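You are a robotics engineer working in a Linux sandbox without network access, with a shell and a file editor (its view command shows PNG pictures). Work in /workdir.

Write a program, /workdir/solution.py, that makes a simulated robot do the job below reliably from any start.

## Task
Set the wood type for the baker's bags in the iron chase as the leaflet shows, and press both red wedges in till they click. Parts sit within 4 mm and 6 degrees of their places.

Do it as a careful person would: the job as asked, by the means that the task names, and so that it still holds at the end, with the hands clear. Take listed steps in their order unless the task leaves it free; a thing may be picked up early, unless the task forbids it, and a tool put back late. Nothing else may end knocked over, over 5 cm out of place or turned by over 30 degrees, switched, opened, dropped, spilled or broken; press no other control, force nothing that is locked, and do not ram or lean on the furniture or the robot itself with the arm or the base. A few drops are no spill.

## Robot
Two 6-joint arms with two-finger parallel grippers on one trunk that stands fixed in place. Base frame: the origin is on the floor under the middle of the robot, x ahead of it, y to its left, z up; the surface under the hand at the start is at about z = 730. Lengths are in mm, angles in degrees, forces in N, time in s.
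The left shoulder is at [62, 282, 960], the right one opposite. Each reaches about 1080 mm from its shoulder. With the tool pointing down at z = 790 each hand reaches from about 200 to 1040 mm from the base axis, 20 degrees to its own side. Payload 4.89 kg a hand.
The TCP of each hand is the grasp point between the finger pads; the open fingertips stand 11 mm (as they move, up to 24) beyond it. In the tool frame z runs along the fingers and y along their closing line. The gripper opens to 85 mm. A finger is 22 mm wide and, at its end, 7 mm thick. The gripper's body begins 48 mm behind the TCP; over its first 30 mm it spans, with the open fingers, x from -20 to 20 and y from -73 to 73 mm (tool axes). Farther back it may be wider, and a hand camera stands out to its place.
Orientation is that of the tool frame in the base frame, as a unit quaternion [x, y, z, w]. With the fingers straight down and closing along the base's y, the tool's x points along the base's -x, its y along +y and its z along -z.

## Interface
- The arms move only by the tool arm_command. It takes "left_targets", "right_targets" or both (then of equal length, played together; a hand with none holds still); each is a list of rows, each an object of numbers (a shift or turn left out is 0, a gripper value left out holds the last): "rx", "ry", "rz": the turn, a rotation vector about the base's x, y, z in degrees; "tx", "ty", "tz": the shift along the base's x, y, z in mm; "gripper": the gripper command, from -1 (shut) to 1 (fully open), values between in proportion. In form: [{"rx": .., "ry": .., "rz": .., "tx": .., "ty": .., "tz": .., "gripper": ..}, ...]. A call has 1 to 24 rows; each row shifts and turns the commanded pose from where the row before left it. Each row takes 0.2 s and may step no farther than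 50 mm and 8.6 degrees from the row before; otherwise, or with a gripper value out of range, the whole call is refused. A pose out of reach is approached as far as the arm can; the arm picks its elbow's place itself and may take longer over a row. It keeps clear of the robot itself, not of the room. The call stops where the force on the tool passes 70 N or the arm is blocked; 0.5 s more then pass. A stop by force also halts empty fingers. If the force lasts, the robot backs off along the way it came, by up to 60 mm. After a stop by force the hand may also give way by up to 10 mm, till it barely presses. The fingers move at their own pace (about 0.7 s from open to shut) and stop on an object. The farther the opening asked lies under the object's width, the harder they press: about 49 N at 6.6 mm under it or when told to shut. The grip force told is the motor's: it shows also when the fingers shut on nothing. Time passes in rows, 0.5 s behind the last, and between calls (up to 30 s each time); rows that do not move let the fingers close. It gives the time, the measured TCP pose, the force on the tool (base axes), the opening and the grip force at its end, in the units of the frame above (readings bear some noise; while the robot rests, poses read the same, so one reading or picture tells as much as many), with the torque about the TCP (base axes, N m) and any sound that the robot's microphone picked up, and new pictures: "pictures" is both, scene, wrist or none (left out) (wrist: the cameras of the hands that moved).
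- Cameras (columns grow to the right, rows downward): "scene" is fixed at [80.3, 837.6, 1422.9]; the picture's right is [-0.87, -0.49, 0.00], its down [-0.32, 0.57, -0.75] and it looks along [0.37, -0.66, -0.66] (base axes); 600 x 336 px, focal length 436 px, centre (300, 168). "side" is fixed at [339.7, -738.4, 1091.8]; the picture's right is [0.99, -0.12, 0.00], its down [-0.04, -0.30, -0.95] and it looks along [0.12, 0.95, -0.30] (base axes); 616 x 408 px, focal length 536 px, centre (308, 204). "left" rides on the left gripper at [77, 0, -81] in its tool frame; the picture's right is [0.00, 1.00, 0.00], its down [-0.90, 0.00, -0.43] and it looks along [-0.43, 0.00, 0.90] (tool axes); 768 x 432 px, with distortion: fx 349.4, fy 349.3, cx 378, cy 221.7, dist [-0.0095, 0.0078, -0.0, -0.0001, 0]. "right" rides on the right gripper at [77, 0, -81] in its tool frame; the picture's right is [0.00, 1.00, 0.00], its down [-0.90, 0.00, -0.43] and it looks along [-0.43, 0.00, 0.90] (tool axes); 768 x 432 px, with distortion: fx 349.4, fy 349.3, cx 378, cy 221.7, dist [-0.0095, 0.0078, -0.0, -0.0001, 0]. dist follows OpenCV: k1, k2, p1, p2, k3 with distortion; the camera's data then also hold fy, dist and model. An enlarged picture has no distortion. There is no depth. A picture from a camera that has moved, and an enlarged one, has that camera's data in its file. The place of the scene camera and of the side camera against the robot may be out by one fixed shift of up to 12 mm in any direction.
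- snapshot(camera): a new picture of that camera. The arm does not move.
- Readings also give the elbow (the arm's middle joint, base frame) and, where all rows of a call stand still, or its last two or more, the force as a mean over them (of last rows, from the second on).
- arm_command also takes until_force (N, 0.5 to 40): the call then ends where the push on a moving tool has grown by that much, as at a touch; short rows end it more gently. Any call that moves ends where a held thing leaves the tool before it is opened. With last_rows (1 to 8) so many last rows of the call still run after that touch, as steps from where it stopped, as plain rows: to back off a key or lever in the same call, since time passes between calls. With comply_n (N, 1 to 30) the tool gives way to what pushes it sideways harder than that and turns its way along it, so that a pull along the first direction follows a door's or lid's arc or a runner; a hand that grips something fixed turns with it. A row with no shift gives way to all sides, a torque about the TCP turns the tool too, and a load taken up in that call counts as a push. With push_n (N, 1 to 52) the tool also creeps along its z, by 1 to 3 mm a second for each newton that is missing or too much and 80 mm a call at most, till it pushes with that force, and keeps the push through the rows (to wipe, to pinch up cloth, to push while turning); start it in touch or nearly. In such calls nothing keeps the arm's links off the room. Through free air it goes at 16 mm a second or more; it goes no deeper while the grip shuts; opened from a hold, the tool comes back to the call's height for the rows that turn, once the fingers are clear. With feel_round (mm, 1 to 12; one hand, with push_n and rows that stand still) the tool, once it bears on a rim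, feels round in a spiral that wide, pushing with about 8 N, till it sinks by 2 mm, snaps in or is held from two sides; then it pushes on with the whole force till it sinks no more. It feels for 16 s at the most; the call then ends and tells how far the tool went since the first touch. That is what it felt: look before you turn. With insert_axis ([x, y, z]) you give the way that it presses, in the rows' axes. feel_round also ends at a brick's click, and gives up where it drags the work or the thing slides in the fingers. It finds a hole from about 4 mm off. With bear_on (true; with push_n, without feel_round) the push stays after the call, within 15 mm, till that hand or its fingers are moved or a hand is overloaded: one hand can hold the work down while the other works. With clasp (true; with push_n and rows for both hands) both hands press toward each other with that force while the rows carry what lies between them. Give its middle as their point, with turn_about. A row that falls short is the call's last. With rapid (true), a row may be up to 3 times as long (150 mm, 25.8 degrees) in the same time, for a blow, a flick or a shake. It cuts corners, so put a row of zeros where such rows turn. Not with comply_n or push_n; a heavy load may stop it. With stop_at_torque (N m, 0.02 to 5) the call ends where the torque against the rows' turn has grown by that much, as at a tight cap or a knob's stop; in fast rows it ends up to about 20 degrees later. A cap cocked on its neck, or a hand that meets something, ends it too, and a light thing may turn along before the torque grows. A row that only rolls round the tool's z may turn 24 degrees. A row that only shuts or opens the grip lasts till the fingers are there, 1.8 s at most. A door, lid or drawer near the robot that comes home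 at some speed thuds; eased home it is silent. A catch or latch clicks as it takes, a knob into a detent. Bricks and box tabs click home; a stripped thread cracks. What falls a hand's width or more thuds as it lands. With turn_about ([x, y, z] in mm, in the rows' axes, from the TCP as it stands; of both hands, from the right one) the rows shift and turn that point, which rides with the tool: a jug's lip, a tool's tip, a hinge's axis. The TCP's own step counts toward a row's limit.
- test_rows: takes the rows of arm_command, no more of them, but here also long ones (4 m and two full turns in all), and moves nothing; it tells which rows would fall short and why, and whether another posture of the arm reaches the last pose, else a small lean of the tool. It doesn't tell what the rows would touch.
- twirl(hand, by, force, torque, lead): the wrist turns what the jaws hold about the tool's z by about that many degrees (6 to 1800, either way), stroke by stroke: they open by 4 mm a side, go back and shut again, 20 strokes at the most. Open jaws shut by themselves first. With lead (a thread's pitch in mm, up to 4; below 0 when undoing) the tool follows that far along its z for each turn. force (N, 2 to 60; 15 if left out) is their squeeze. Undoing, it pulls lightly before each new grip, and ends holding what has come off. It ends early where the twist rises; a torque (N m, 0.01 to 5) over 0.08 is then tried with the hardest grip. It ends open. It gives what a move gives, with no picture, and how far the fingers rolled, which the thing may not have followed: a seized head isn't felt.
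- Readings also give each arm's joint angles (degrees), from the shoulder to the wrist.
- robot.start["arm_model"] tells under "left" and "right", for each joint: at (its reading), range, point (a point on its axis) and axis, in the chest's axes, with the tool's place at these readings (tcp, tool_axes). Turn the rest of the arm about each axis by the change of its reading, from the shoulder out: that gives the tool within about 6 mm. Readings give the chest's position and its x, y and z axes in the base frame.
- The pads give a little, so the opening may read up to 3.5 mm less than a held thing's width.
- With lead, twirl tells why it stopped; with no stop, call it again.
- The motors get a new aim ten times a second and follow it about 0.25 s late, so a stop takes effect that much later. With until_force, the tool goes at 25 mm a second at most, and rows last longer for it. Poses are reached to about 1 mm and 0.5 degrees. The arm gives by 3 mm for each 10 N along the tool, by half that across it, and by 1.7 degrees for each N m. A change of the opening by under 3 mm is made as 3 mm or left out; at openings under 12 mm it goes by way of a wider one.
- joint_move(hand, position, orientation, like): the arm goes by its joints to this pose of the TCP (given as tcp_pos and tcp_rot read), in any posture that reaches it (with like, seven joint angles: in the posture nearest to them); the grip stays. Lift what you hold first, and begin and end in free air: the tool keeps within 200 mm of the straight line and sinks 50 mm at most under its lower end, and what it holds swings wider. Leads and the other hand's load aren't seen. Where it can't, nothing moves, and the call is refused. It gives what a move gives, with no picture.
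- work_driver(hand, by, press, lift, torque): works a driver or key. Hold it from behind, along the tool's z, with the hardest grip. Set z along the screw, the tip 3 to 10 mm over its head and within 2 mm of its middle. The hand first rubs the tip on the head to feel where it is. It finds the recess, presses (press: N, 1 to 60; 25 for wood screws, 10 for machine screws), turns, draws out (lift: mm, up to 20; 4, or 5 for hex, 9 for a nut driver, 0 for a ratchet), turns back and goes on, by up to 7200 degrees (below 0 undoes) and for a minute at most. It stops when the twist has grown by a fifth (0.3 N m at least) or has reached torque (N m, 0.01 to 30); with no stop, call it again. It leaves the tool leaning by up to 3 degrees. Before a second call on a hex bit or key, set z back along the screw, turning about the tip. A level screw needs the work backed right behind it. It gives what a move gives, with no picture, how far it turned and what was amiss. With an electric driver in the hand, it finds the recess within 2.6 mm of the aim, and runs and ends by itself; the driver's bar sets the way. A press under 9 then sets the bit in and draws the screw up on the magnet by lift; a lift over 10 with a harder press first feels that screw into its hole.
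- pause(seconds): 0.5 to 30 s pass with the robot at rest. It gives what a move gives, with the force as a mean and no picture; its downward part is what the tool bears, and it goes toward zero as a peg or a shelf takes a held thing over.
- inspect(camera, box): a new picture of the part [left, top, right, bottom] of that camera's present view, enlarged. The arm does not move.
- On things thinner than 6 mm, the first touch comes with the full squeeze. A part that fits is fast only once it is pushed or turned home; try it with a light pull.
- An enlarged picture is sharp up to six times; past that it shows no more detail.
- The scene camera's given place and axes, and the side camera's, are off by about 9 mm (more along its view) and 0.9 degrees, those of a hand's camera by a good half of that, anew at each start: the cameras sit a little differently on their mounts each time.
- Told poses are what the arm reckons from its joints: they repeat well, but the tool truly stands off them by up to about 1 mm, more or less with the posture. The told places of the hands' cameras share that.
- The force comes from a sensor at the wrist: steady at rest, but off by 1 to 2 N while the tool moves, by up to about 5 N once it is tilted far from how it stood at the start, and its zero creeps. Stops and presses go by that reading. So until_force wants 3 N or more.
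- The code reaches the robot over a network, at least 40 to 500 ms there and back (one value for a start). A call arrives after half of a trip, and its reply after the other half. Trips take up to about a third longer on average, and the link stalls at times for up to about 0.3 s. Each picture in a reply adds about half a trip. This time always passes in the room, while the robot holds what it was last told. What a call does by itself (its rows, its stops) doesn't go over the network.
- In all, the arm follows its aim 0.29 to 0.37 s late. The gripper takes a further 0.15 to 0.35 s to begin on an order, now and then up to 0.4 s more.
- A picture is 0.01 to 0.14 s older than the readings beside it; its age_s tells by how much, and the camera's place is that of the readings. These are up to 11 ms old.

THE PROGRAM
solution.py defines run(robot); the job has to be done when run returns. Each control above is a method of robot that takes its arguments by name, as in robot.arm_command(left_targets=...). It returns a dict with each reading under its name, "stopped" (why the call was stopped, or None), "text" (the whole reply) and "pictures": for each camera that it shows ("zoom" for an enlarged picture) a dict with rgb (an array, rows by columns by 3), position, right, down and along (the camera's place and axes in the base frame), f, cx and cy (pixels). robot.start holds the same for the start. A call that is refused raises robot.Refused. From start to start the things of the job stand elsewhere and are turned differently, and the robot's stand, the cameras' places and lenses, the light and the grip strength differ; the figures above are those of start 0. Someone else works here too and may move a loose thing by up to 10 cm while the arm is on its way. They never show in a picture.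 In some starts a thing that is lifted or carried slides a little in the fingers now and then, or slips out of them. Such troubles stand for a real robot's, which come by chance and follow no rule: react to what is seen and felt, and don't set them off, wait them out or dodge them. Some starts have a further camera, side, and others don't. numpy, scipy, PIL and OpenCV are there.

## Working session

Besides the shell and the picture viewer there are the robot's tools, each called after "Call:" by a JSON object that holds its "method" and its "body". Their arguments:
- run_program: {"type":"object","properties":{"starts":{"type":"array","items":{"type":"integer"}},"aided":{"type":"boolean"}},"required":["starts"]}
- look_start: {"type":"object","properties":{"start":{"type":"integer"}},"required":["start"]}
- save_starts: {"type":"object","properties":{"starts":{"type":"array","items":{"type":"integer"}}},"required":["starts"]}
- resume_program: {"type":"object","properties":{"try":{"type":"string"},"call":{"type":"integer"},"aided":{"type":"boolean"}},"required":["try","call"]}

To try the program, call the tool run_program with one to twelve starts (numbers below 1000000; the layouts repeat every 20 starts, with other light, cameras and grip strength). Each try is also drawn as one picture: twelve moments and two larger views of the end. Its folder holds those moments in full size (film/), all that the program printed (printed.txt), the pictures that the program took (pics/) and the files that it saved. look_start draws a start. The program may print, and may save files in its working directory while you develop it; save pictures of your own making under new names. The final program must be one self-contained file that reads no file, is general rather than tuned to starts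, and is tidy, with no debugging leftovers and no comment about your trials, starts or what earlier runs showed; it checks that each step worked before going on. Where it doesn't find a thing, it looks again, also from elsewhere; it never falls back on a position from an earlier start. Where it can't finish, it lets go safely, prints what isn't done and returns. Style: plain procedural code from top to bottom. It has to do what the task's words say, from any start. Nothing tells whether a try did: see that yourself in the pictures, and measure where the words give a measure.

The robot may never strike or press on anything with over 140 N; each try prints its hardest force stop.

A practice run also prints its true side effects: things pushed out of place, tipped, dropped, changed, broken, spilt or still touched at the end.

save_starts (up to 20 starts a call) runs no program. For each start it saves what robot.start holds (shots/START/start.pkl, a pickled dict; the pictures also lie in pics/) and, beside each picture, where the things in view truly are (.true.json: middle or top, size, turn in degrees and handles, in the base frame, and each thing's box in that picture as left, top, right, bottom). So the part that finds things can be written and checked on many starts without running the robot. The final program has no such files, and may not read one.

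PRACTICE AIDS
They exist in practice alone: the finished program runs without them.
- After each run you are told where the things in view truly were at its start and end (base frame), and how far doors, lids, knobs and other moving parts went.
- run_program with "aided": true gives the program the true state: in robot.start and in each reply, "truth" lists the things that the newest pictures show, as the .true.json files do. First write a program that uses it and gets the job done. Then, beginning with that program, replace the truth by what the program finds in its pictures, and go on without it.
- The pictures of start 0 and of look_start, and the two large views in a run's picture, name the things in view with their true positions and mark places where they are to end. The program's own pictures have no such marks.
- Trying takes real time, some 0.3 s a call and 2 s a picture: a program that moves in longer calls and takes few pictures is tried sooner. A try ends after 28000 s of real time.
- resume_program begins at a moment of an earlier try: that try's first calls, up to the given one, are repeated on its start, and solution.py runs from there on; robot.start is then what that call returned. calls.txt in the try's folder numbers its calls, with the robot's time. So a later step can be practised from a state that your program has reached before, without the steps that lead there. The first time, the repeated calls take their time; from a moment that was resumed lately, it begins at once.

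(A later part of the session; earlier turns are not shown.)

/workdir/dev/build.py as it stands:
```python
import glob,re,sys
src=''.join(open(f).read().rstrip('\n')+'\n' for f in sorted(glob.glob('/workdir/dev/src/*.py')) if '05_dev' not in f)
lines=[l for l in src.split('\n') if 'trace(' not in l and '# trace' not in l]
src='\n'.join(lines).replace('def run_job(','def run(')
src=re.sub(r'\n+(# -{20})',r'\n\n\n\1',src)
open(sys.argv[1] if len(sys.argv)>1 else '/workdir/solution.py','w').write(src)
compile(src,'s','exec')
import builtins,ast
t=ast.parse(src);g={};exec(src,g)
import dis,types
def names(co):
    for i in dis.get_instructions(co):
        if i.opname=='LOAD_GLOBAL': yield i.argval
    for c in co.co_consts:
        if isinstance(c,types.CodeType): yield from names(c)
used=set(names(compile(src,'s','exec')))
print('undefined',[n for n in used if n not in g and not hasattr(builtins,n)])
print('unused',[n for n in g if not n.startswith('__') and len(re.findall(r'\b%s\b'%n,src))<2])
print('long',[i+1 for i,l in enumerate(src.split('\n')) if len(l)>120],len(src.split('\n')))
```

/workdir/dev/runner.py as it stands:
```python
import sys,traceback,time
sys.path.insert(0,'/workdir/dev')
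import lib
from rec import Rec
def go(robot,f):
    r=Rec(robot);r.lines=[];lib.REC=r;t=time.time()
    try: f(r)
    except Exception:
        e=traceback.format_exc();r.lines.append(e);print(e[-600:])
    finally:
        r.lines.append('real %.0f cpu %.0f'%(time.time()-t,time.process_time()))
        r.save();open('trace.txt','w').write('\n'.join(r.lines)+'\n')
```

```bash
cd /workdir && ls && cat solution.py && ls runs | tail -5 && python dev/build.py out/built.py
```

```text
dev
out
pics
runs
shots
solution.py
start0
import sys; sys.path.insert(0,'/workdir/dev')
from runner import go
import lib
def run(robot): go(robot,lib.run_job)
018_start36
018_start37
018_start38
018_start39
018_start41
undefined []
unused ['run']
long [] 1816
```

Call:
{"method": "run_program", "body": {"starts": [37,41,17]}}

```text
start 37: the program ran to its end; ended at 1023 s after 404 calls; force stops 0; side effects: none; picture: runs/019_start37/film.png
truly, at the start (base frame, mm): iron chase middle [655.0, -66.0, 742.0], turned 5.0 degrees; letter f block middle [550.0, 331.0, 742.0], turned -114.0 degrees; letter r block middle [635.0, 162.0, 742.0], turned 172.0 degrees; letter e block middle [536.0, -287.0, 742.0], turned -42.0 degrees; letter s block middle [414.0, -261.0, 742.0], turned -123.0 degrees; letter h block middle [322.0, -363.0, 742.0], turned 40.0 degrees; spacer strip middle [677.0, 324.0, 737.0], turned 141.0 degrees; letter b block middle [690.0, 69.0, 742.0], turned 166.0 degrees; letter r block middle [547.0, 74.0, 742.0], turned 130.0 degrees; letter e block middle [500.0, -115.0, 742.0], turned 23.0 degrees; letter a block middle [636.0, -219.0, 742.0], turned -63.0 degrees; letter d block middle [461.0, 308.0, 742.0], turned -13.0 degrees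; spacer strip middle [515.0, -539.0, 737.0], turned 114.0 degrees; locking wedge middle [397.0, 36.0, 737.0], turned -50.0 degrees; locking wedge middle [669.0, -492.0, 737.0], turned 32.0 degrees; letter p block middle [490.0, -205.0, 742.0], turned -94.0 degrees
truly, at the end (base frame, mm): iron chase middle [655.0, -66.0, 742.0], turned 5.0 degrees; letter f block middle [708.0, -19.0, 754.0], turned 5.0 degrees; letter r block middle [685.0, -78.0, 754.0], turned 5.0 degrees; letter e block middle [659.0, -81.0, 754.0], turned 5.0 degrees; letter s block middle [628.0, -26.0, 754.0], turned -175.0 degrees; letter h block middle [600.0, -29.0, 754.0], turned -175.0 degrees; spacer strip middle [653.0, -52.0, 749.0], turned -175.0 degrees; letter b block middle [712.0, -75.0, 754.0], turned 5.0 degrees; letter r block middle [681.0, -21.0, 754.0], turned 5.0 degrees; letter e block middle [655.0, -24.0, 754.0], turned 5.0 degrees; letter a block middle [632.0, -83.0, 754.0], turned 5.0 degrees; letter d block middle [604.0, -86.0, 754.0], turned 5.0 degrees; spacer strip middle [659.0, -110.0, 749.0], turned 6.0 degrees; locking wedge middle [695.0, -121.0, 753.0], turned -174.0 degrees; locking wedge middle [626.0, -128.0, 753.0], turned -175.0 degrees; letter p block middle [490.0, -205.0, 742.0], turned -94.0 degrees
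FRESH BREAD is set, and both wedges have clicked in.

start 41: the program ran to its end; ended at 926 s after 379 calls; force stops 0; side effects: none; picture: runs/019_start41/film.png
truly, at the start (base frame, mm): iron chase middle [680.0, 51.0, 742.0], turned -94.0 degrees; letter f block middle [869.0, 231.0, 742.0], turned -97.0 degrees; letter r block middle [489.0, 441.0, 742.0], turned -100.0 degrees; letter e block middle [512.0, -287.0, 742.0], turned 71.0 degrees; letter s block middle [640.0, -198.0, 742.0], turned -78.0 degrees; letter h block middle [441.0, -129.0, 742.0], turned 21.0 degrees; spacer strip middle [693.0, 263.0, 737.0], turned -16.0 degrees; letter b block middle [481.0, 67.0, 742.0], turned -123.0 degrees; letter r block middle [839.0, 99.0, 742.0], turned 176.0 degrees; letter e block middle [846.0, 175.0, 742.0], turned -25.0 degrees; letter a block middle [802.0, -198.0, 742.0], turned 174.0 degrees; letter d block middle [557.0, 258.0, 742.0], turned 175.0 degrees; spacer strip middle [770.0, -107.0, 737.0], turned -152.0 degrees; locking wedge middle [793.0, 425.0, 737.0], turned -108.0 degrees; locking wedge middle [710.0, -274.0, 737.0], turned 23.0 degrees; letter n block middle [668.0, -105.0, 742.0], turned -88.0 degrees
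truly, at the end (base frame, mm): iron chase middle [680.0, 51.0, 742.0], turned -94.0 degrees; letter f block middle [719.0, -9.0, 754.0], turned -94.0 degrees; letter r block middle [664.0, 23.0, 754.0], turned -94.0 degrees; letter e block middle [722.0, 44.0, 754.0], turned -94.0 degrees; letter s block middle [724.0, 71.0, 754.0], turned -94.0 degrees; letter h block middle [726.0, 100.0, 754.0], turned -94.0 degrees; spacer strip middle [637.0, 54.0, 749.0], turned -94.0 degrees; letter b block middle [662.0, -4.0, 754.0], turned -94.0 degrees; letter r block middle [720.0, 18.0, 754.0], turned -94.0 degrees; letter e block middle [665.0, 49.0, 754.0], turned -94.0 degrees; letter a block middle [667.0, 76.0, 754.0], turned -94.0 degrees; letter d block middle [669.0, 105.0, 754.0], turned -94.0 degrees; spacer strip middle [694.0, 50.0, 749.0], turned -94.0 degrees; locking wedge middle [624.0, 89.0, 753.0], turned 87.0 degrees; locking wedge middle [619.0, 20.0, 753.0], turned 87.0 degrees
Trying again: the letter B is no longer where it was.
FRESH BREAD is set, and both wedges have clicked in.

start 17: the program ran to its end; ended at 936 s after 405 calls; force stops 0; side effects: none; picture: runs/019_start17/film.png
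truly, at the start (base frame, mm): iron chase middle [655.0, -66.0, 742.0], turned 5.0 degrees; letter f block middle [549.0, 331.0, 742.0], turned -114.0 degrees; letter r block middle [635.0, 162.0, 742.0], turned 172.0 degrees; letter e block middle [536.0, -287.0, 742.0], turned -42.0 degrees; letter s block middle [414.0, -261.0, 742.0], turned -123.0 degrees; letter h block middle [323.0, -363.0, 742.0], turned 40.0 degrees; spacer strip middle [677.0, 324.0, 737.0], turned 141.0 degrees; letter b block middle [690.0, 70.0, 742.0], turned 166.0 degrees; letter r block middle [547.0, 74.0, 742.0], turned 130.0 degrees; letter e block middle [500.0, -114.0, 742.0], turned 23.0 degrees; letter a block middle [636.0, -219.0, 742.0], turned -63.0 degrees; letter d block middle [461.0, 308.0, 742.0], turned -13.0 degrees; spacer strip middle [515.0, -539.0, 737.0], turned 114.0 degrees; locking wedge middle [397.0, 37.0, 737.0], turned -50.0 degrees; locking wedge middle [669.0, -492.0, 737.0], turned 32.0 degrees; leaflet middle [871.0, 37.0, 863.0], turned -89.0 degrees
truly, at the end (base frame, mm): iron chase middle [655.0, -66.0, 742.0], turned 5.0 degrees; letter f block middle [708.0, -19.0, 754.0], turned 5.0 degrees; letter r block middle [685.0, -78.0, 754.0], turned 5.0 degrees; letter e block middle [659.0, -80.0, 754.0], turned 5.0 degrees; letter s block middle [628.0, -26.0, 754.0], turned -175.0 degrees; letter h block middle [600.0, -29.0, 754.0], turned -175.0 degrees; spacer strip middle [654.0, -52.0, 749.0], turned -175.0 degrees; letter b block middle [712.0, -75.0, 754.0], turned 5.0 degrees; letter r block middle [681.0, -21.0, 754.0], turned 5.0 degrees; letter e block middle [655.0, -24.0, 754.0], turned 5.0 degrees; letter a block middle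 [632.0, -83.0, 754.0], turned 5.0 degrees; letter d block middle [604.0, -85.0, 754.0], turned 5.0 degrees; spacer strip middle [659.0, -110.0, 749.0], turned -175.0 degrees; locking wedge middle [695.0, -121.0, 753.0], turned -175.0 degrees; locking wedge middle [626.0, -128.0, 753.0], turned -175.0 degrees; letter p block middle [490.0, -205.0, 742.0], turned -94.0 degrees
FRESH BREAD is set, and both wedges have clicked in.
```

View /workdir/runs/019_start37/film.png

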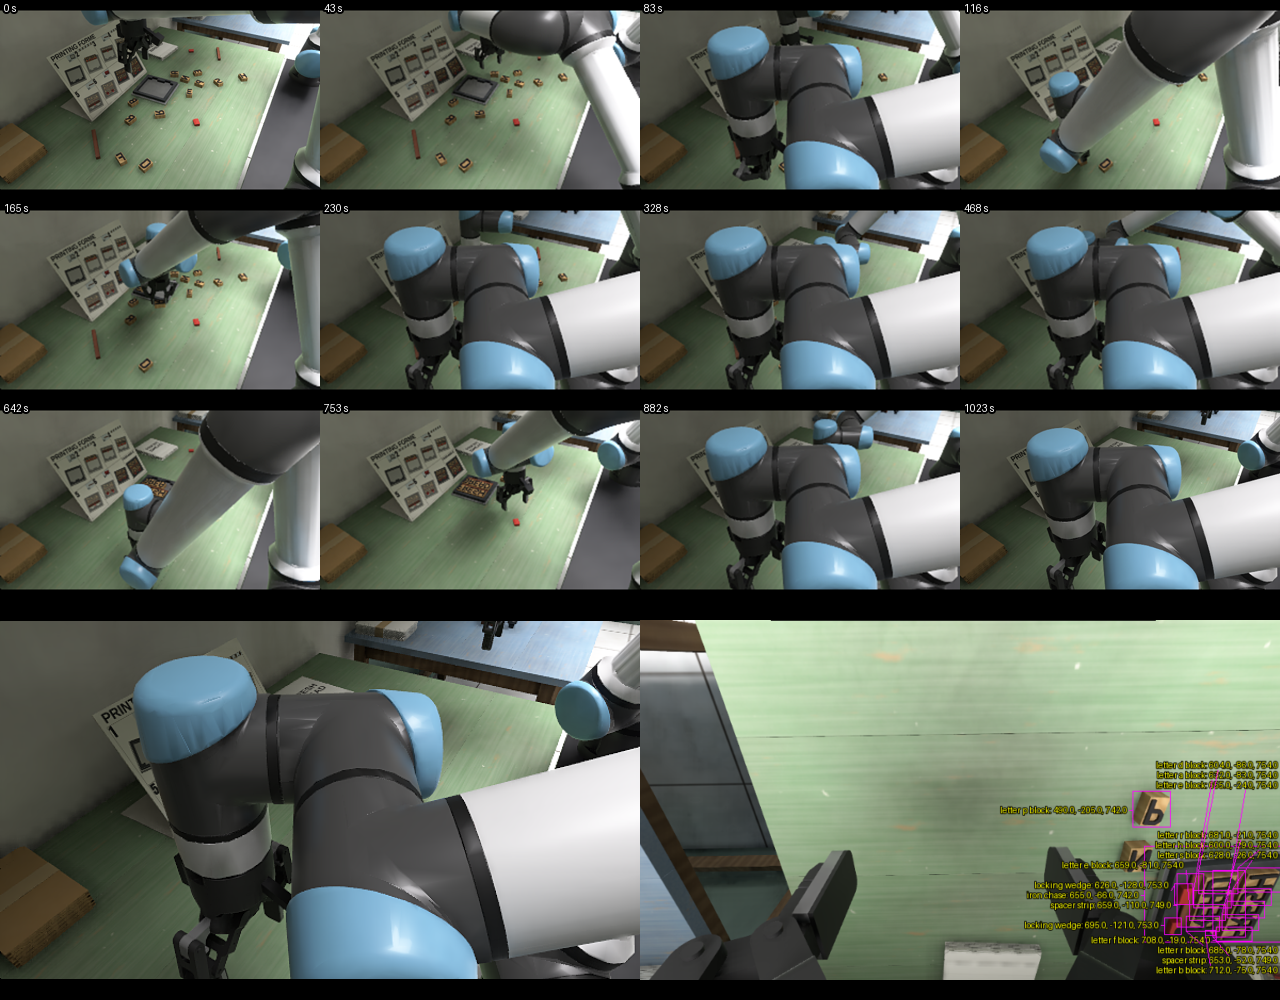

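```bash
cd /workdir && sed -n 1,420p out/built.py
```

```text
"""Sets FRESH BREAD in the iron chase as the leaflet shows, and locks it with the two wedges.

Lengths are in mm and angles in degrees; poses are 4 x 4 matrices.  The chase's frame has x along
the lines of type, y away from the notches and z = 0 on its floor.  A part's frame has its origin
under the middle of the part and the chase's axes when it is set.
"""
import contextlib
import itertools

import cv2
import numpy as np
from numpy.linalg import inv, norm
from scipy.ndimage import gaussian_filter1d
from scipy.optimize import least_squares
from scipy.spatial import ConvexHull
from scipy.spatial.transform import Rotation


# ---------------------------------------------------------------- the things

WIDTHS = dict(F=25, R=28, E=25.5, S=27.5, H=30.5, B=26.5, A=28.5, D=28, N=30, P=26)
BLOCK_DEPTH, BLOCK_BODY, BLOCK_HEIGHT = 42, 20, 23
LINE_LENGTH, STRIP_SIDE = 136.5, 15
WEDGE_LENGTH, WEDGE_THICK, WEDGE_HEIGHT = 30, 13.5, 21.6
PLATE, WALL = 12, 13
OUTER_X, OUTER_Y = 82.1, 75.7
INNER_X, HEAD_Y, FOOT_Y = 69.6, 63.0, -54.3
NOTCH_X, NOTCH_HALF, NOTCH_Y = 35, 15.7, -66.2

# Usual colours of the top and of the side of each material.
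COLOURS = dict(table=[(125, 150, 112), (125, 150, 112)], wood=[(205, 165, 105), (125, 100, 55)],
               ink=[(72, 70, 68), (48, 40, 28)], strip=[(150, 90, 68), (85, 52, 34)],
               wedge=[(170, 55, 48), (88, 30, 24)], iron=[(75, 76, 78), (34, 34, 34)],
               plate=[(190, 190, 188), (150, 155, 148)], finger=[(40, 42, 40), (40, 42, 40)])
MATERIALS = list(COLOURS)


def name(kind):
    return f'letter {kind}' if kind in WIDTHS else kind


def pose(position=(0, 0, 0), axes='z', angles=0):
    T = np.eye(4)
    T[:3, :3] = Rotation.from_euler(axes, angles, degrees=True).as_matrix()
    T[:3, 3] = position
    return T


def offset(x):
    """The pose for a shift x[:3] and a rotation vector x[3:]."""
    T = pose(x[:3])
    T[:3, :3] = Rotation.from_rotvec(x[3:], degrees=True).as_matrix()
    return T


def difference(T):
    return np.r_[T[:3, 3], Rotation.from_matrix(T[:3, :3]).as_rotvec(degrees=True)]


def apply(T, points):
    return np.asarray(points, float) @ T[:3, :3].T + T[:3, 3]


def heading(direction):
    return np.degrees(np.arctan2(direction[1], direction[0]))


def wrap(angle, period=360):
    return (angle + period / 2) % period - period / 2


def unit(vectors):
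    return vectors / np.maximum(norm(vectors, axis=-1, keepdims=True), 1e-9)


def box(xs, ys, zs):
    return np.array(list(itertools.product(xs, ys, zs)), float)


def make_model(solids, spacing=2.0, only_at_z=None):
    """A model from convex solids (material, corners): their planes, and points along their edges."""
    planes, points, tangents = [], [], []
    for _, corners in solids:
        hull = ConvexHull(corners)
        faces = np.unique(hull.equations.round(5) + 0.0, axis=0)
        planes.append(faces)
        on = abs(corners @ faces[:, :3].T + faces[:, 3]) < 5e-3
        for i, j in itertools.combinations(hull.vertices, 2):
            a, b = corners[i], corners[j]
            length = norm(b - a)
            if (on[i] & on[j]).sum() < 2 or length < 3.5 or not (only_at_z is None or a[2] == b[2] == only_at_z):
                continue
            count = max(1, int(length / spacing))
            points += [a + (b - a) * (k + 1) / (count + 1) for k in range(count)]
            tangents += [(b - a) / length] * count
    most = max(map(len, planes))
    corners = np.vstack([corners for _, corners in solids])
    low, high = corners.min(0), corners.max(0)
    return dict(planes=np.array([np.vstack([p] + [p[:1]] * (most - len(p))) for p in planes]),
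                materials=np.array([MATERIALS.index(material) for material, _ in solids]),
                solids=[corners for _, corners in solids], points=np.array(points), tangents=np.array(tangents),
                middle=(low + high) / 2, size=high - low, corners=box(*zip(low, high)), slack=0.6)


def glyph(letter):
    """The mirrored letter as convex outlines, one for each stroke."""
    a, h, c, pen = WIDTHS[letter] / 2 - 4.85, 15.4, 4.5, 2.6
    stem, post = [(a, h), (a, -h)], [(-a, h), (-a, -h)]

    def bowl(top, bottom, x):
        return [(a, top), (x + c, top), (x, top - c), (x, bottom + c), (x + c, bottom), (a, bottom)]

    lines = dict(
        F=[stem, [(a, h), (-a, h)], [(a, 0), (-4.6, 0)]],
        E=[stem, [(a, h), (-a, h)], [(a, 0), (-4.6, 0)], [(a, -h), (-a, -h)]],
        R=[stem, bowl(h, -1, -a), [(-0.3, -1), (-a, -h)]],
        P=[stem, bowl(h, -2, -a)],
        B=[stem, bowl(h, 0.5, -7.6), bowl(0.5, -h, -a)],
        D=[stem, bowl(h, -h, -a)],
        H=[stem, post, [(a, 0), (-a, 0)]],
        N=[stem, post, [(a, h), (-a, -h)]],
        A=[[(a, -h), (a, h - c), (a - c, h), (c - a, h), (-a, h - c), (-a, -h)], [(a, -3.05), (-a, -3.05)]],
        S=[[(-a, h), (a - c, h), (a, h - c), (a, c), (a - c, 0), (c - a, 0), (-a, -c), (-a, c - h), (c - a, -h),
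            (a, -h)]])[letter]
    square = pen * np.array([(1, 1), (1, -1), (-1, 1), (-1, -1)])
    octagon = np.vstack([square * (1, np.sqrt(2) - 1), square * (np.sqrt(2) - 1, 1)])
    strokes = []
    for line in lines:
        for i, (p, q) in enumerate(zip(line, line[1:])):
            straight = p[0] == q[0] or p[1] == q[1]
            first = square if straight and i == 0 else octagon
            last = square if straight and i == len(line) - 2 else octagon
            outline = np.vstack([first + p, last + q])
            strokes.append(outline[ConvexHull(outline).vertices])
    return strokes


def block_model(letter):
    x, y = WIDTHS[letter] / 2, BLOCK_DEPTH / 2
    relief = [np.array([(*p, z) for p in stroke for z in (BLOCK_BODY, BLOCK_HEIGHT)]) for stroke in glyph(letter)]
    body = np.vstack([box((-x, x), (-y, y), (1, BLOCK_BODY)), box((1 - x, x - 1), (1 - y, y - 1), [0])])
    return make_model([('wood', body)] + [('ink', stroke) for stroke in relief])


def chase_model():
    z = (0, WALL)
    walls = [box((-OUTER_X, OUTER_X), (HEAD_Y, OUTER_Y), z), box((-OUTER_X, OUTER_X), (-OUTER_Y, NOTCH_Y), z),
             box((NOTCH_HALF - NOTCH_X, NOTCH_X - NOTCH_HALF), (-OUTER_Y, FOOT_Y), z)]
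    for side in (-1, 1):
        walls += [box((side * INNER_X, side * OUTER_X), (-OUTER_Y, OUTER_Y), z),
                  box((side * (NOTCH_X + NOTCH_HALF), side * OUTER_X), (-OUTER_Y, FOOT_Y), z)]
    plate = box((-89.3, 89.3), (-83, 83), (-PLATE, 0))
    return make_model([('plate', plate)] + [('iron', wall) for wall in walls], 3.0, WALL)


def strip_model():
    """The strip's edges are bevelled, so they show less sharply; this outline runs through the bevels."""
    x, y = LINE_LENGTH / 2, STRIP_SIDE / 2
    top, foot = box((0.45 - x, x - 0.45), (0.4 - y, y - 0.4), [STRIP_SIDE - 0.2]), box((-x, x), (-y, y), [0.5])
    return dict(make_model([('strip', np.vstack([top, foot]))], 1.5), slack=1.0)


def wedge_model():
    x, y = WEDGE_LENGTH / 2, WEDGE_THICK / 2
    body, nose = box((-x, x), (-y, y), (8, WEDGE_HEIGHT)), box((1 - x, x - 1), (-4.1, 4.1), [0])
    return make_model([('wedge', np.vstack([body, nose]))], 1.0)


def fingertip(opening):
    """How far the fingertips stand beyond the TCP."""
    return float(np.interp(opening, [0, 15, 22, 30, 42, 50, 60, 85], [23.8, 24.1, 24, 23.5, 22.1, 21, 18.8, 10.8]))


def fingers_model(opening):
    """Generous outlines of both fingers in the tool's frame, for what they hide."""
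    tip, y = fingertip(opening), opening / 2
    solids = []
    for side in (-1, 1):
        solids.append(np.vstack([box((-12, 12), (side * (y - 0.5), side * (y + 9)), [tip + 1]),
                                 box((-16, 16), (side * (y - 0.5), side * (y + 24)), [tip - 40])]))
        solids.append(box((-21, 21), (side * min(y, max(y / 2, 7)), side * (y + 45)), (tip - 90, tip - 36)))
    return make_model([('finger', corners) for corners in solids], 50)


MODELS = {letter: block_model(letter) for letter in WIDTHS}
MODELS.update(strip=strip_model(), wedge=wedge_model(), chase=chase_model())


def middle_of(kind, T):
    return apply(T, MODELS[kind]['middle'])


def extent(kind, direction):
    """The part's size along a direction of its own frame."""
    return float(np.ptp(MODELS[kind]['corners'] @ direction))


def resting_poses(kind):
    """The part on each of the faces that it can rest on, its middle over the origin, the right way up first."""
    turns = ((0, 0), (90, 0), (0, 90), (180, 0), (-90, 0), (0, -90))[:dict(strip=1, wedge=4).get(kind, 6)]
    return [pose((*-middle_of(kind, T)[:2], -apply(T, MODELS[kind]['corners'])[:, 2].min())) @ T
            for T in (pose(axes='xy', angles=turn) for turn in turns)]


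def twins(kind, T):
    """The poses in which the part looks just as it does at T."""
    middle = MODELS[kind]['middle']
    yaws = (0, 180) if kind in ('S', 'H', 'N', 'strip', 'wedge') else (0,)
    rolls = (0, 90, 180, 270) if kind == 'strip' else (0,)
    return [T @ pose(middle, 'xz', turn) @ pose(-middle) for turn in itertools.product(rolls, yaws)]


def moved_to(kind, T, xy, turn):
    """The pose T shifted so that the part's middle is at xy, and turned about the upright."""
    return pose((*xy, 0), 'z', turn) @ pose((*-middle_of(kind, T)[:2], 0)) @ T


def nearest_rest(kind, T):
    """The pose T tipped onto the face that is most nearly down."""
    up = max(np.vstack([T[:3, :3].T, -T[:3, :3].T]), key=lambda axis: axis[2])
    tip = unit(np.cross(up, (0, 0, 1))) * np.degrees(np.arccos(min(up[2], 1)))
    return offset(np.r_[middle_of(kind, T), tip]) @ pose(-middle_of(kind, T)) @ T


# ---------------------------------------------------------------- pictures

def shades(rgb):
    """Log brightness, redness and yellowness, which tell the materials apart in any light."""
    r, g, b = np.moveaxis(np.log(np.asarray(rgb, np.float32) + 12), -1, 0)
    return np.stack([(r + g + b) / 9, r - g, g - b], -1)


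def hues(shade):
    """The index in HUES of each shade."""
    red, yellow = shade[..., 1], shade[..., 2]
    green, warm = (red < -0.06) & (yellow - red > 0.2), (red > 0.07) & (red + yellow > 0.3)
    return np.select([green, ~warm, yellow > red, red - yellow < 0.35], [0, 1, 2, 3], 4)


HUES = ('table', 'grey', 'block', 'strip', 'wedge')
SHADES = shades([COLOURS[material] for material in MATERIALS])


def white_balance(picture):
    """Channel gains that give the table its usual colour."""
    rgb = picture['rgb'][::4, ::4].reshape(-1, 3).astype(np.float32)
    green = rgb[:, 1] - (rgb[:, 0] + rgb[:, 2]) / 2
    gains = np.divide(COLOURS['table'][0], np.median(rgb[green >= np.percentile(green, 60)], axis=0) + 1)
    return gains / gains[1]


def make_view(picture, mount, gains, tool, opening):
    """A picture with its camera's pose (`mount` leads from the TCP, in the camera's told axes, to the lens)."""
    told = tool.copy()
    told[:3, :3] = Rotation.from_matrix(np.column_stack([picture[k] for k in ('right', 'down', 'along')])).as_matrix()
    rgb = (picture['rgb'] * gains).astype(np.float32)
    return dict(rgb=rgb, shades=shades(cv2.GaussianBlur(rgb, (0, 0), 0.7)), told=told, pose=told @ mount,
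                focal=np.array([picture['f'], picture.get('fy', picture['f'])]),
                centre=np.array([picture['cx'], picture['cy']]) - 0.5,
                dist=np.array(picture.get('dist', np.zeros(5)), float),
                tool=tool, fingers=(fingers_model(opening), tool))


def to_pixels(view, points):
    """Pixels of points given in the camera's frame."""
    x, y = np.moveaxis(points[..., :2] / np.maximum(points[..., 2:], 1e-3), -1, 0)
    k1, k2, p1, p2, k3 = view['dist']
    r = np.minimum(x * x + y * y, 4)
    gain = 1 + r * (k1 + r * (k2 + r * k3))
    bent = np.stack([x * gain + 2 * p1 * x * y + p2 * (r + 2 * x * x),
                     y * gain + 2 * p2 * x * y + p1 * (r + 2 * y * y)], -1)
    return bent * view['focal'] + view['centre']


def project(view, points):
    return to_pixels(view, apply(inv(view['pose']), points))


def inside(view, uv, margin=3):
    height, width = view['rgb'].shape[:2]
    return ((uv >= margin) & (uv <= (width - 1 - margin, height - 1 - margin))).all(-1)


def sample(image, uv):
    return cv2.remap(image, uv.astype(np.float32), None, cv2.INTER_LINEAR, borderMode=cv2.BORDER_REPLICATE)


def cast(bodies, eye, rays):
    """For each ray: how far it gets, which body it meets (-1 for none), its material and the face's normal."""
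    depth, body = np.full(len(rays), np.inf), np.full(len(rays), -1)
    material, facing = np.zeros(len(rays), int), np.tile([0.0, 0, 1], (len(rays), 1))
    for index, (model, T) in enumerate(bodies):
        towards = apply(T, model['middle']) - eye
        near = np.flatnonzero(towards @ towards - (rays @ towards) ** 2 <= model['size'] @ model['size'] / 4)
        normals = model['planes'][..., :3]
        slope = np.tensordot(rays[near] @ T[:3, :3], normals, (1, 2)) + 1e-12
        t = -(normals @ apply(inv(T), eye) + model['planes'][..., 3]) / slope
        entering = np.where(slope < 0, t, -np.inf)
        first = entering.max(2)
        first[(first > np.where(slope > 0, t, np.inf).min(2)) | (first < 0)] = np.inf
        solid, hits = first.argmin(1), np.flatnonzero(first.min(1) < depth[near])
        solid, met = solid[hits], near[hits]
        depth[met], body[met], material[met] = first[hits, solid], index, model['materials'][solid]
        facing[met] = normals[solid, entering[hits, solid].argmax(1)] @ T[:3, :3].T
    return depth, body, material, facing


def surface(bodies, xy, floor):
    """The height of the uppermost of the bodies, or of the floor, at each of the points."""
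    points = np.insert(np.reshape(xy, (-1, 2)).astype(float), 2, floor, axis=1)
    eye = points.mean(0) + (0, 0, 1e5)
    rays = unit(points - eye)
    return np.maximum(eye[2] + cast(bodies, eye, rays)[0] * rays[:, 2], floor).reshape(np.shape(xy)[:-1])


def visible_edges(view, model, T, others=()):
    """The model's edge points that should show, their normals in the picture and the contrast across them.

    An edge is unsure, and may show with any contrast, at a crease, between warm colours or on the shiny plate.
    """
    eye = view['pose'][:3, 3]
    points = apply(T, model['points'])
    keep = inside(view, project(view, points), 5)
    points, tangents = points[keep], model['tangents'][keep] @ T[:3, :3].T
    distance = norm(points - eye, axis=1)
    across = unit(np.cross(tangents, points - eye))
    rays = unit(np.concatenate([points + across * step - eye for step in (-1.0, -0.1, 0.1, 1.0)]))
    depth, body, material, facing = (np.array(np.split(met, 4))
                                     for met in cast([(model, T), view['fingers'], *others], eye, rays))
    expected = SHADES[material, np.int32(facing[..., 2] < 0.75)]
    contrast = expected[3] - expected[0]
    crease = (body == 0).all(0) & (material == material[0]).all(0)
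    unsure = crease | (expected[..., 1] > 0.1).all(0) | ((material == MATERIALS.index('plate')) & (body > 1)).any(0)
    distinct = np.where(crease, norm(facing[2] - facing[1], axis=1) > 0.2, norm(contrast, axis=1) > 0.12)
    good = (((body[1:3] == 0) & (abs(depth[1:3] - distance) < 0.8)).any(0) & (depth[1:3] > distance - 0.8).all(0)
            & (body != 1).all(0) & distinct & (material[0] == material[1]) & (material[2] == material[3])
            & (~crease | (norm(expected[2] - expected[1] - contrast, axis=1) < 0.05)))
    points, tangents, across = points[good], tangents[good], across[good]
    uv = project(view, points)
    normals = unit(project(view, points + 0.1 * tangents) - uv)[:, ::-1] * (1, -1)
    reach = ((project(view, points + 0.1 * across) - uv) * normals).sum(1) * 10
    return dict(points=model['points'][keep][good], normals=normals * np.sign(reach)[:, None], unsure=unsure[good],
                contrast=contrast[good], scale=float(np.median(abs(reach))) if good.any() else 1.0)


def edge_scores(view, edges, poses, width):
    """For each pose, how much of the expected contrast the picture has within `width` of the edges."""
    chosen = np.flatnonzero(edges['contrast'].any(1))
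    if len(chosen) < 8:
        return np.zeros(len(poses))
    chosen = chosen[::1 + len(chosen) // 200]
    points, normals, contrast = (edges[key][chosen] for key in ('points', 'normals', 'contrast'))
    relative = inv(view['pose']) @ np.asarray(poses)
    uv = to_pixels(view, points @ relative[:, :3, :3].transpose(0, 2, 1) + relative[:, None, :3, 3])
    step = normals * max(1.5, width * edges['scale'])
    change = sample(view['shades'], uv + step) - sample(view['shades'], uv - step)
    return np.clip((change * contrast).sum(2) / (contrast ** 2).sum(1), -0.3, 0.8).mean(1) / 0.8


def match_edges(view, edges, T, reach):
    """Where each edge point is seen, within `reach` of where the pose puts it, and whether it is."""
    uv = project(view, apply(T, edges['points']))
    half = int(2 * max(1.5, reach * edges['scale'])) + 8
    steps = np.arange(-half, half + 1) / 2
    middles, along = uv[:, None] + edges['normals'][:, None] * steps[:, None], edges['normals'][:, None, ::-1] * (1, -1)
    colours = sum(sample(view['rgb'], middles + along * aside) for aside in (-1, 0, 1)) / 3
    strength = norm(gaussian_filter1d(colours, 1.8, axis=1, order=1), axis=2)
    smooth = shades(gaussian_filter1d(colours, 1.5, axis=1))
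    contrast = edges['contrast'][:, None]
    share = ((smooth[:, 12:] - smooth[:, :-12]) * contrast).sum(2) / ((contrast ** 2).sum(2) + 1e-9)
    sharpness = norm(smooth[:, 8:-4] - smooth[:, 4:-8], axis=2) / 0.16
    share = np.where(edges['unsure'][:, None], np.maximum(share, np.minimum(sharpness, 0.5)), share)
    before, here, after, steps = strength[:, 5:-7], strength[:, 6:-6], strength[:, 7:-5], steps[6:-6]
    merit = np.clip(share, 0, 1) * np.sqrt(here) * ((here >= before) & (here > after) & (share > 0.22))
    rows, best = np.arange(len(uv)), (merit / (1 + (steps / steps[-1]) ** 2)).argmax(1)
    before, here, after = before[rows, best], here[rows, best], after[rows, best]
    shift = steps[best] + (after - before) / np.maximum(4 * (2 * here - before - after), 1e-6)
    found = merit[rows, best] > 0
    return uv + edges['normals'] * np.where(found, shift, 0)[:, None], found


def edge_errors(view, camera, T, edges, seen):
    uv = to_pixels(view, apply(inv(camera) @ T, edges['points']))
    return ((uv - seen) * edges['normals']).sum(1) / edges['scale']


def sighting(view, edges, T, reach):
    """The view, those of the edge points that it shows, and where."""
    seen, found = match_edges(view, edges, T, reach)
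    return view, {key: value if key == 'scale' else value[found] for key, value in edges.items()}, seen[found]


def fit(views, model, move, spreads, others=(), reaches=(3, 1.6)):
    """Fits the pose move(x) to the edges in the pictures; x is expected within `spreads` of zero.

    Gives the pose and the share of the edge points that are seen where it puts them.
    """
    x, spreads, quality = np.zeros(len(spreads)), np.array(spreads, float), 0
    for reach in (*reaches, 1.4 * model['slack']):
        expected = [(view, visible_edges(view, model, move(x), others)) for view in views]
        matches = [sighting(view, edges, move(x), reach) for view, edges in expected if len(edges['points']) >= 8]
        if sum(len(seen) for _, _, seen in matches) < 12:
            return move(x), 0.0

        def errors(y):
            return np.concatenate([edge_errors(view, view['pose'], move(y), *rest) for view, *rest in matches])

        slopes = np.column_stack([errors(x + 0.01 * e) - errors(x) for e in np.eye(len(x))]) / 0.01
        for soft in (reach / 2, reach / 3, reach / 4, reach / 4):
            left = errors(x)
            weighted = slopes.T / (1 + (left / soft) ** 2)
            x = x - np.linalg.solve(weighted @ slopes + np.diag(spreads ** -2), weighted @ left + x / spreads ** 2)
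        slack = np.concatenate([np.full(len(seen), max(model['slack'], 1.1 / e['scale'])) for _, e, seen in matches])
        counts = np.concatenate([1 - 0.6 * edges['unsure'] for _, edges, _ in matches])
        quality = counts @ np.exp(-(errors(x) / slack) ** 4) / sum((1 - 0.6 * e['unsure']).sum() for _, e in expected)
    return move(x), float(quality)


def refit(views, model, move, spreads, others=()):
    """Fits a pose that is likely right already; a fit that reaches for farther edges has to be clearly better."""
```

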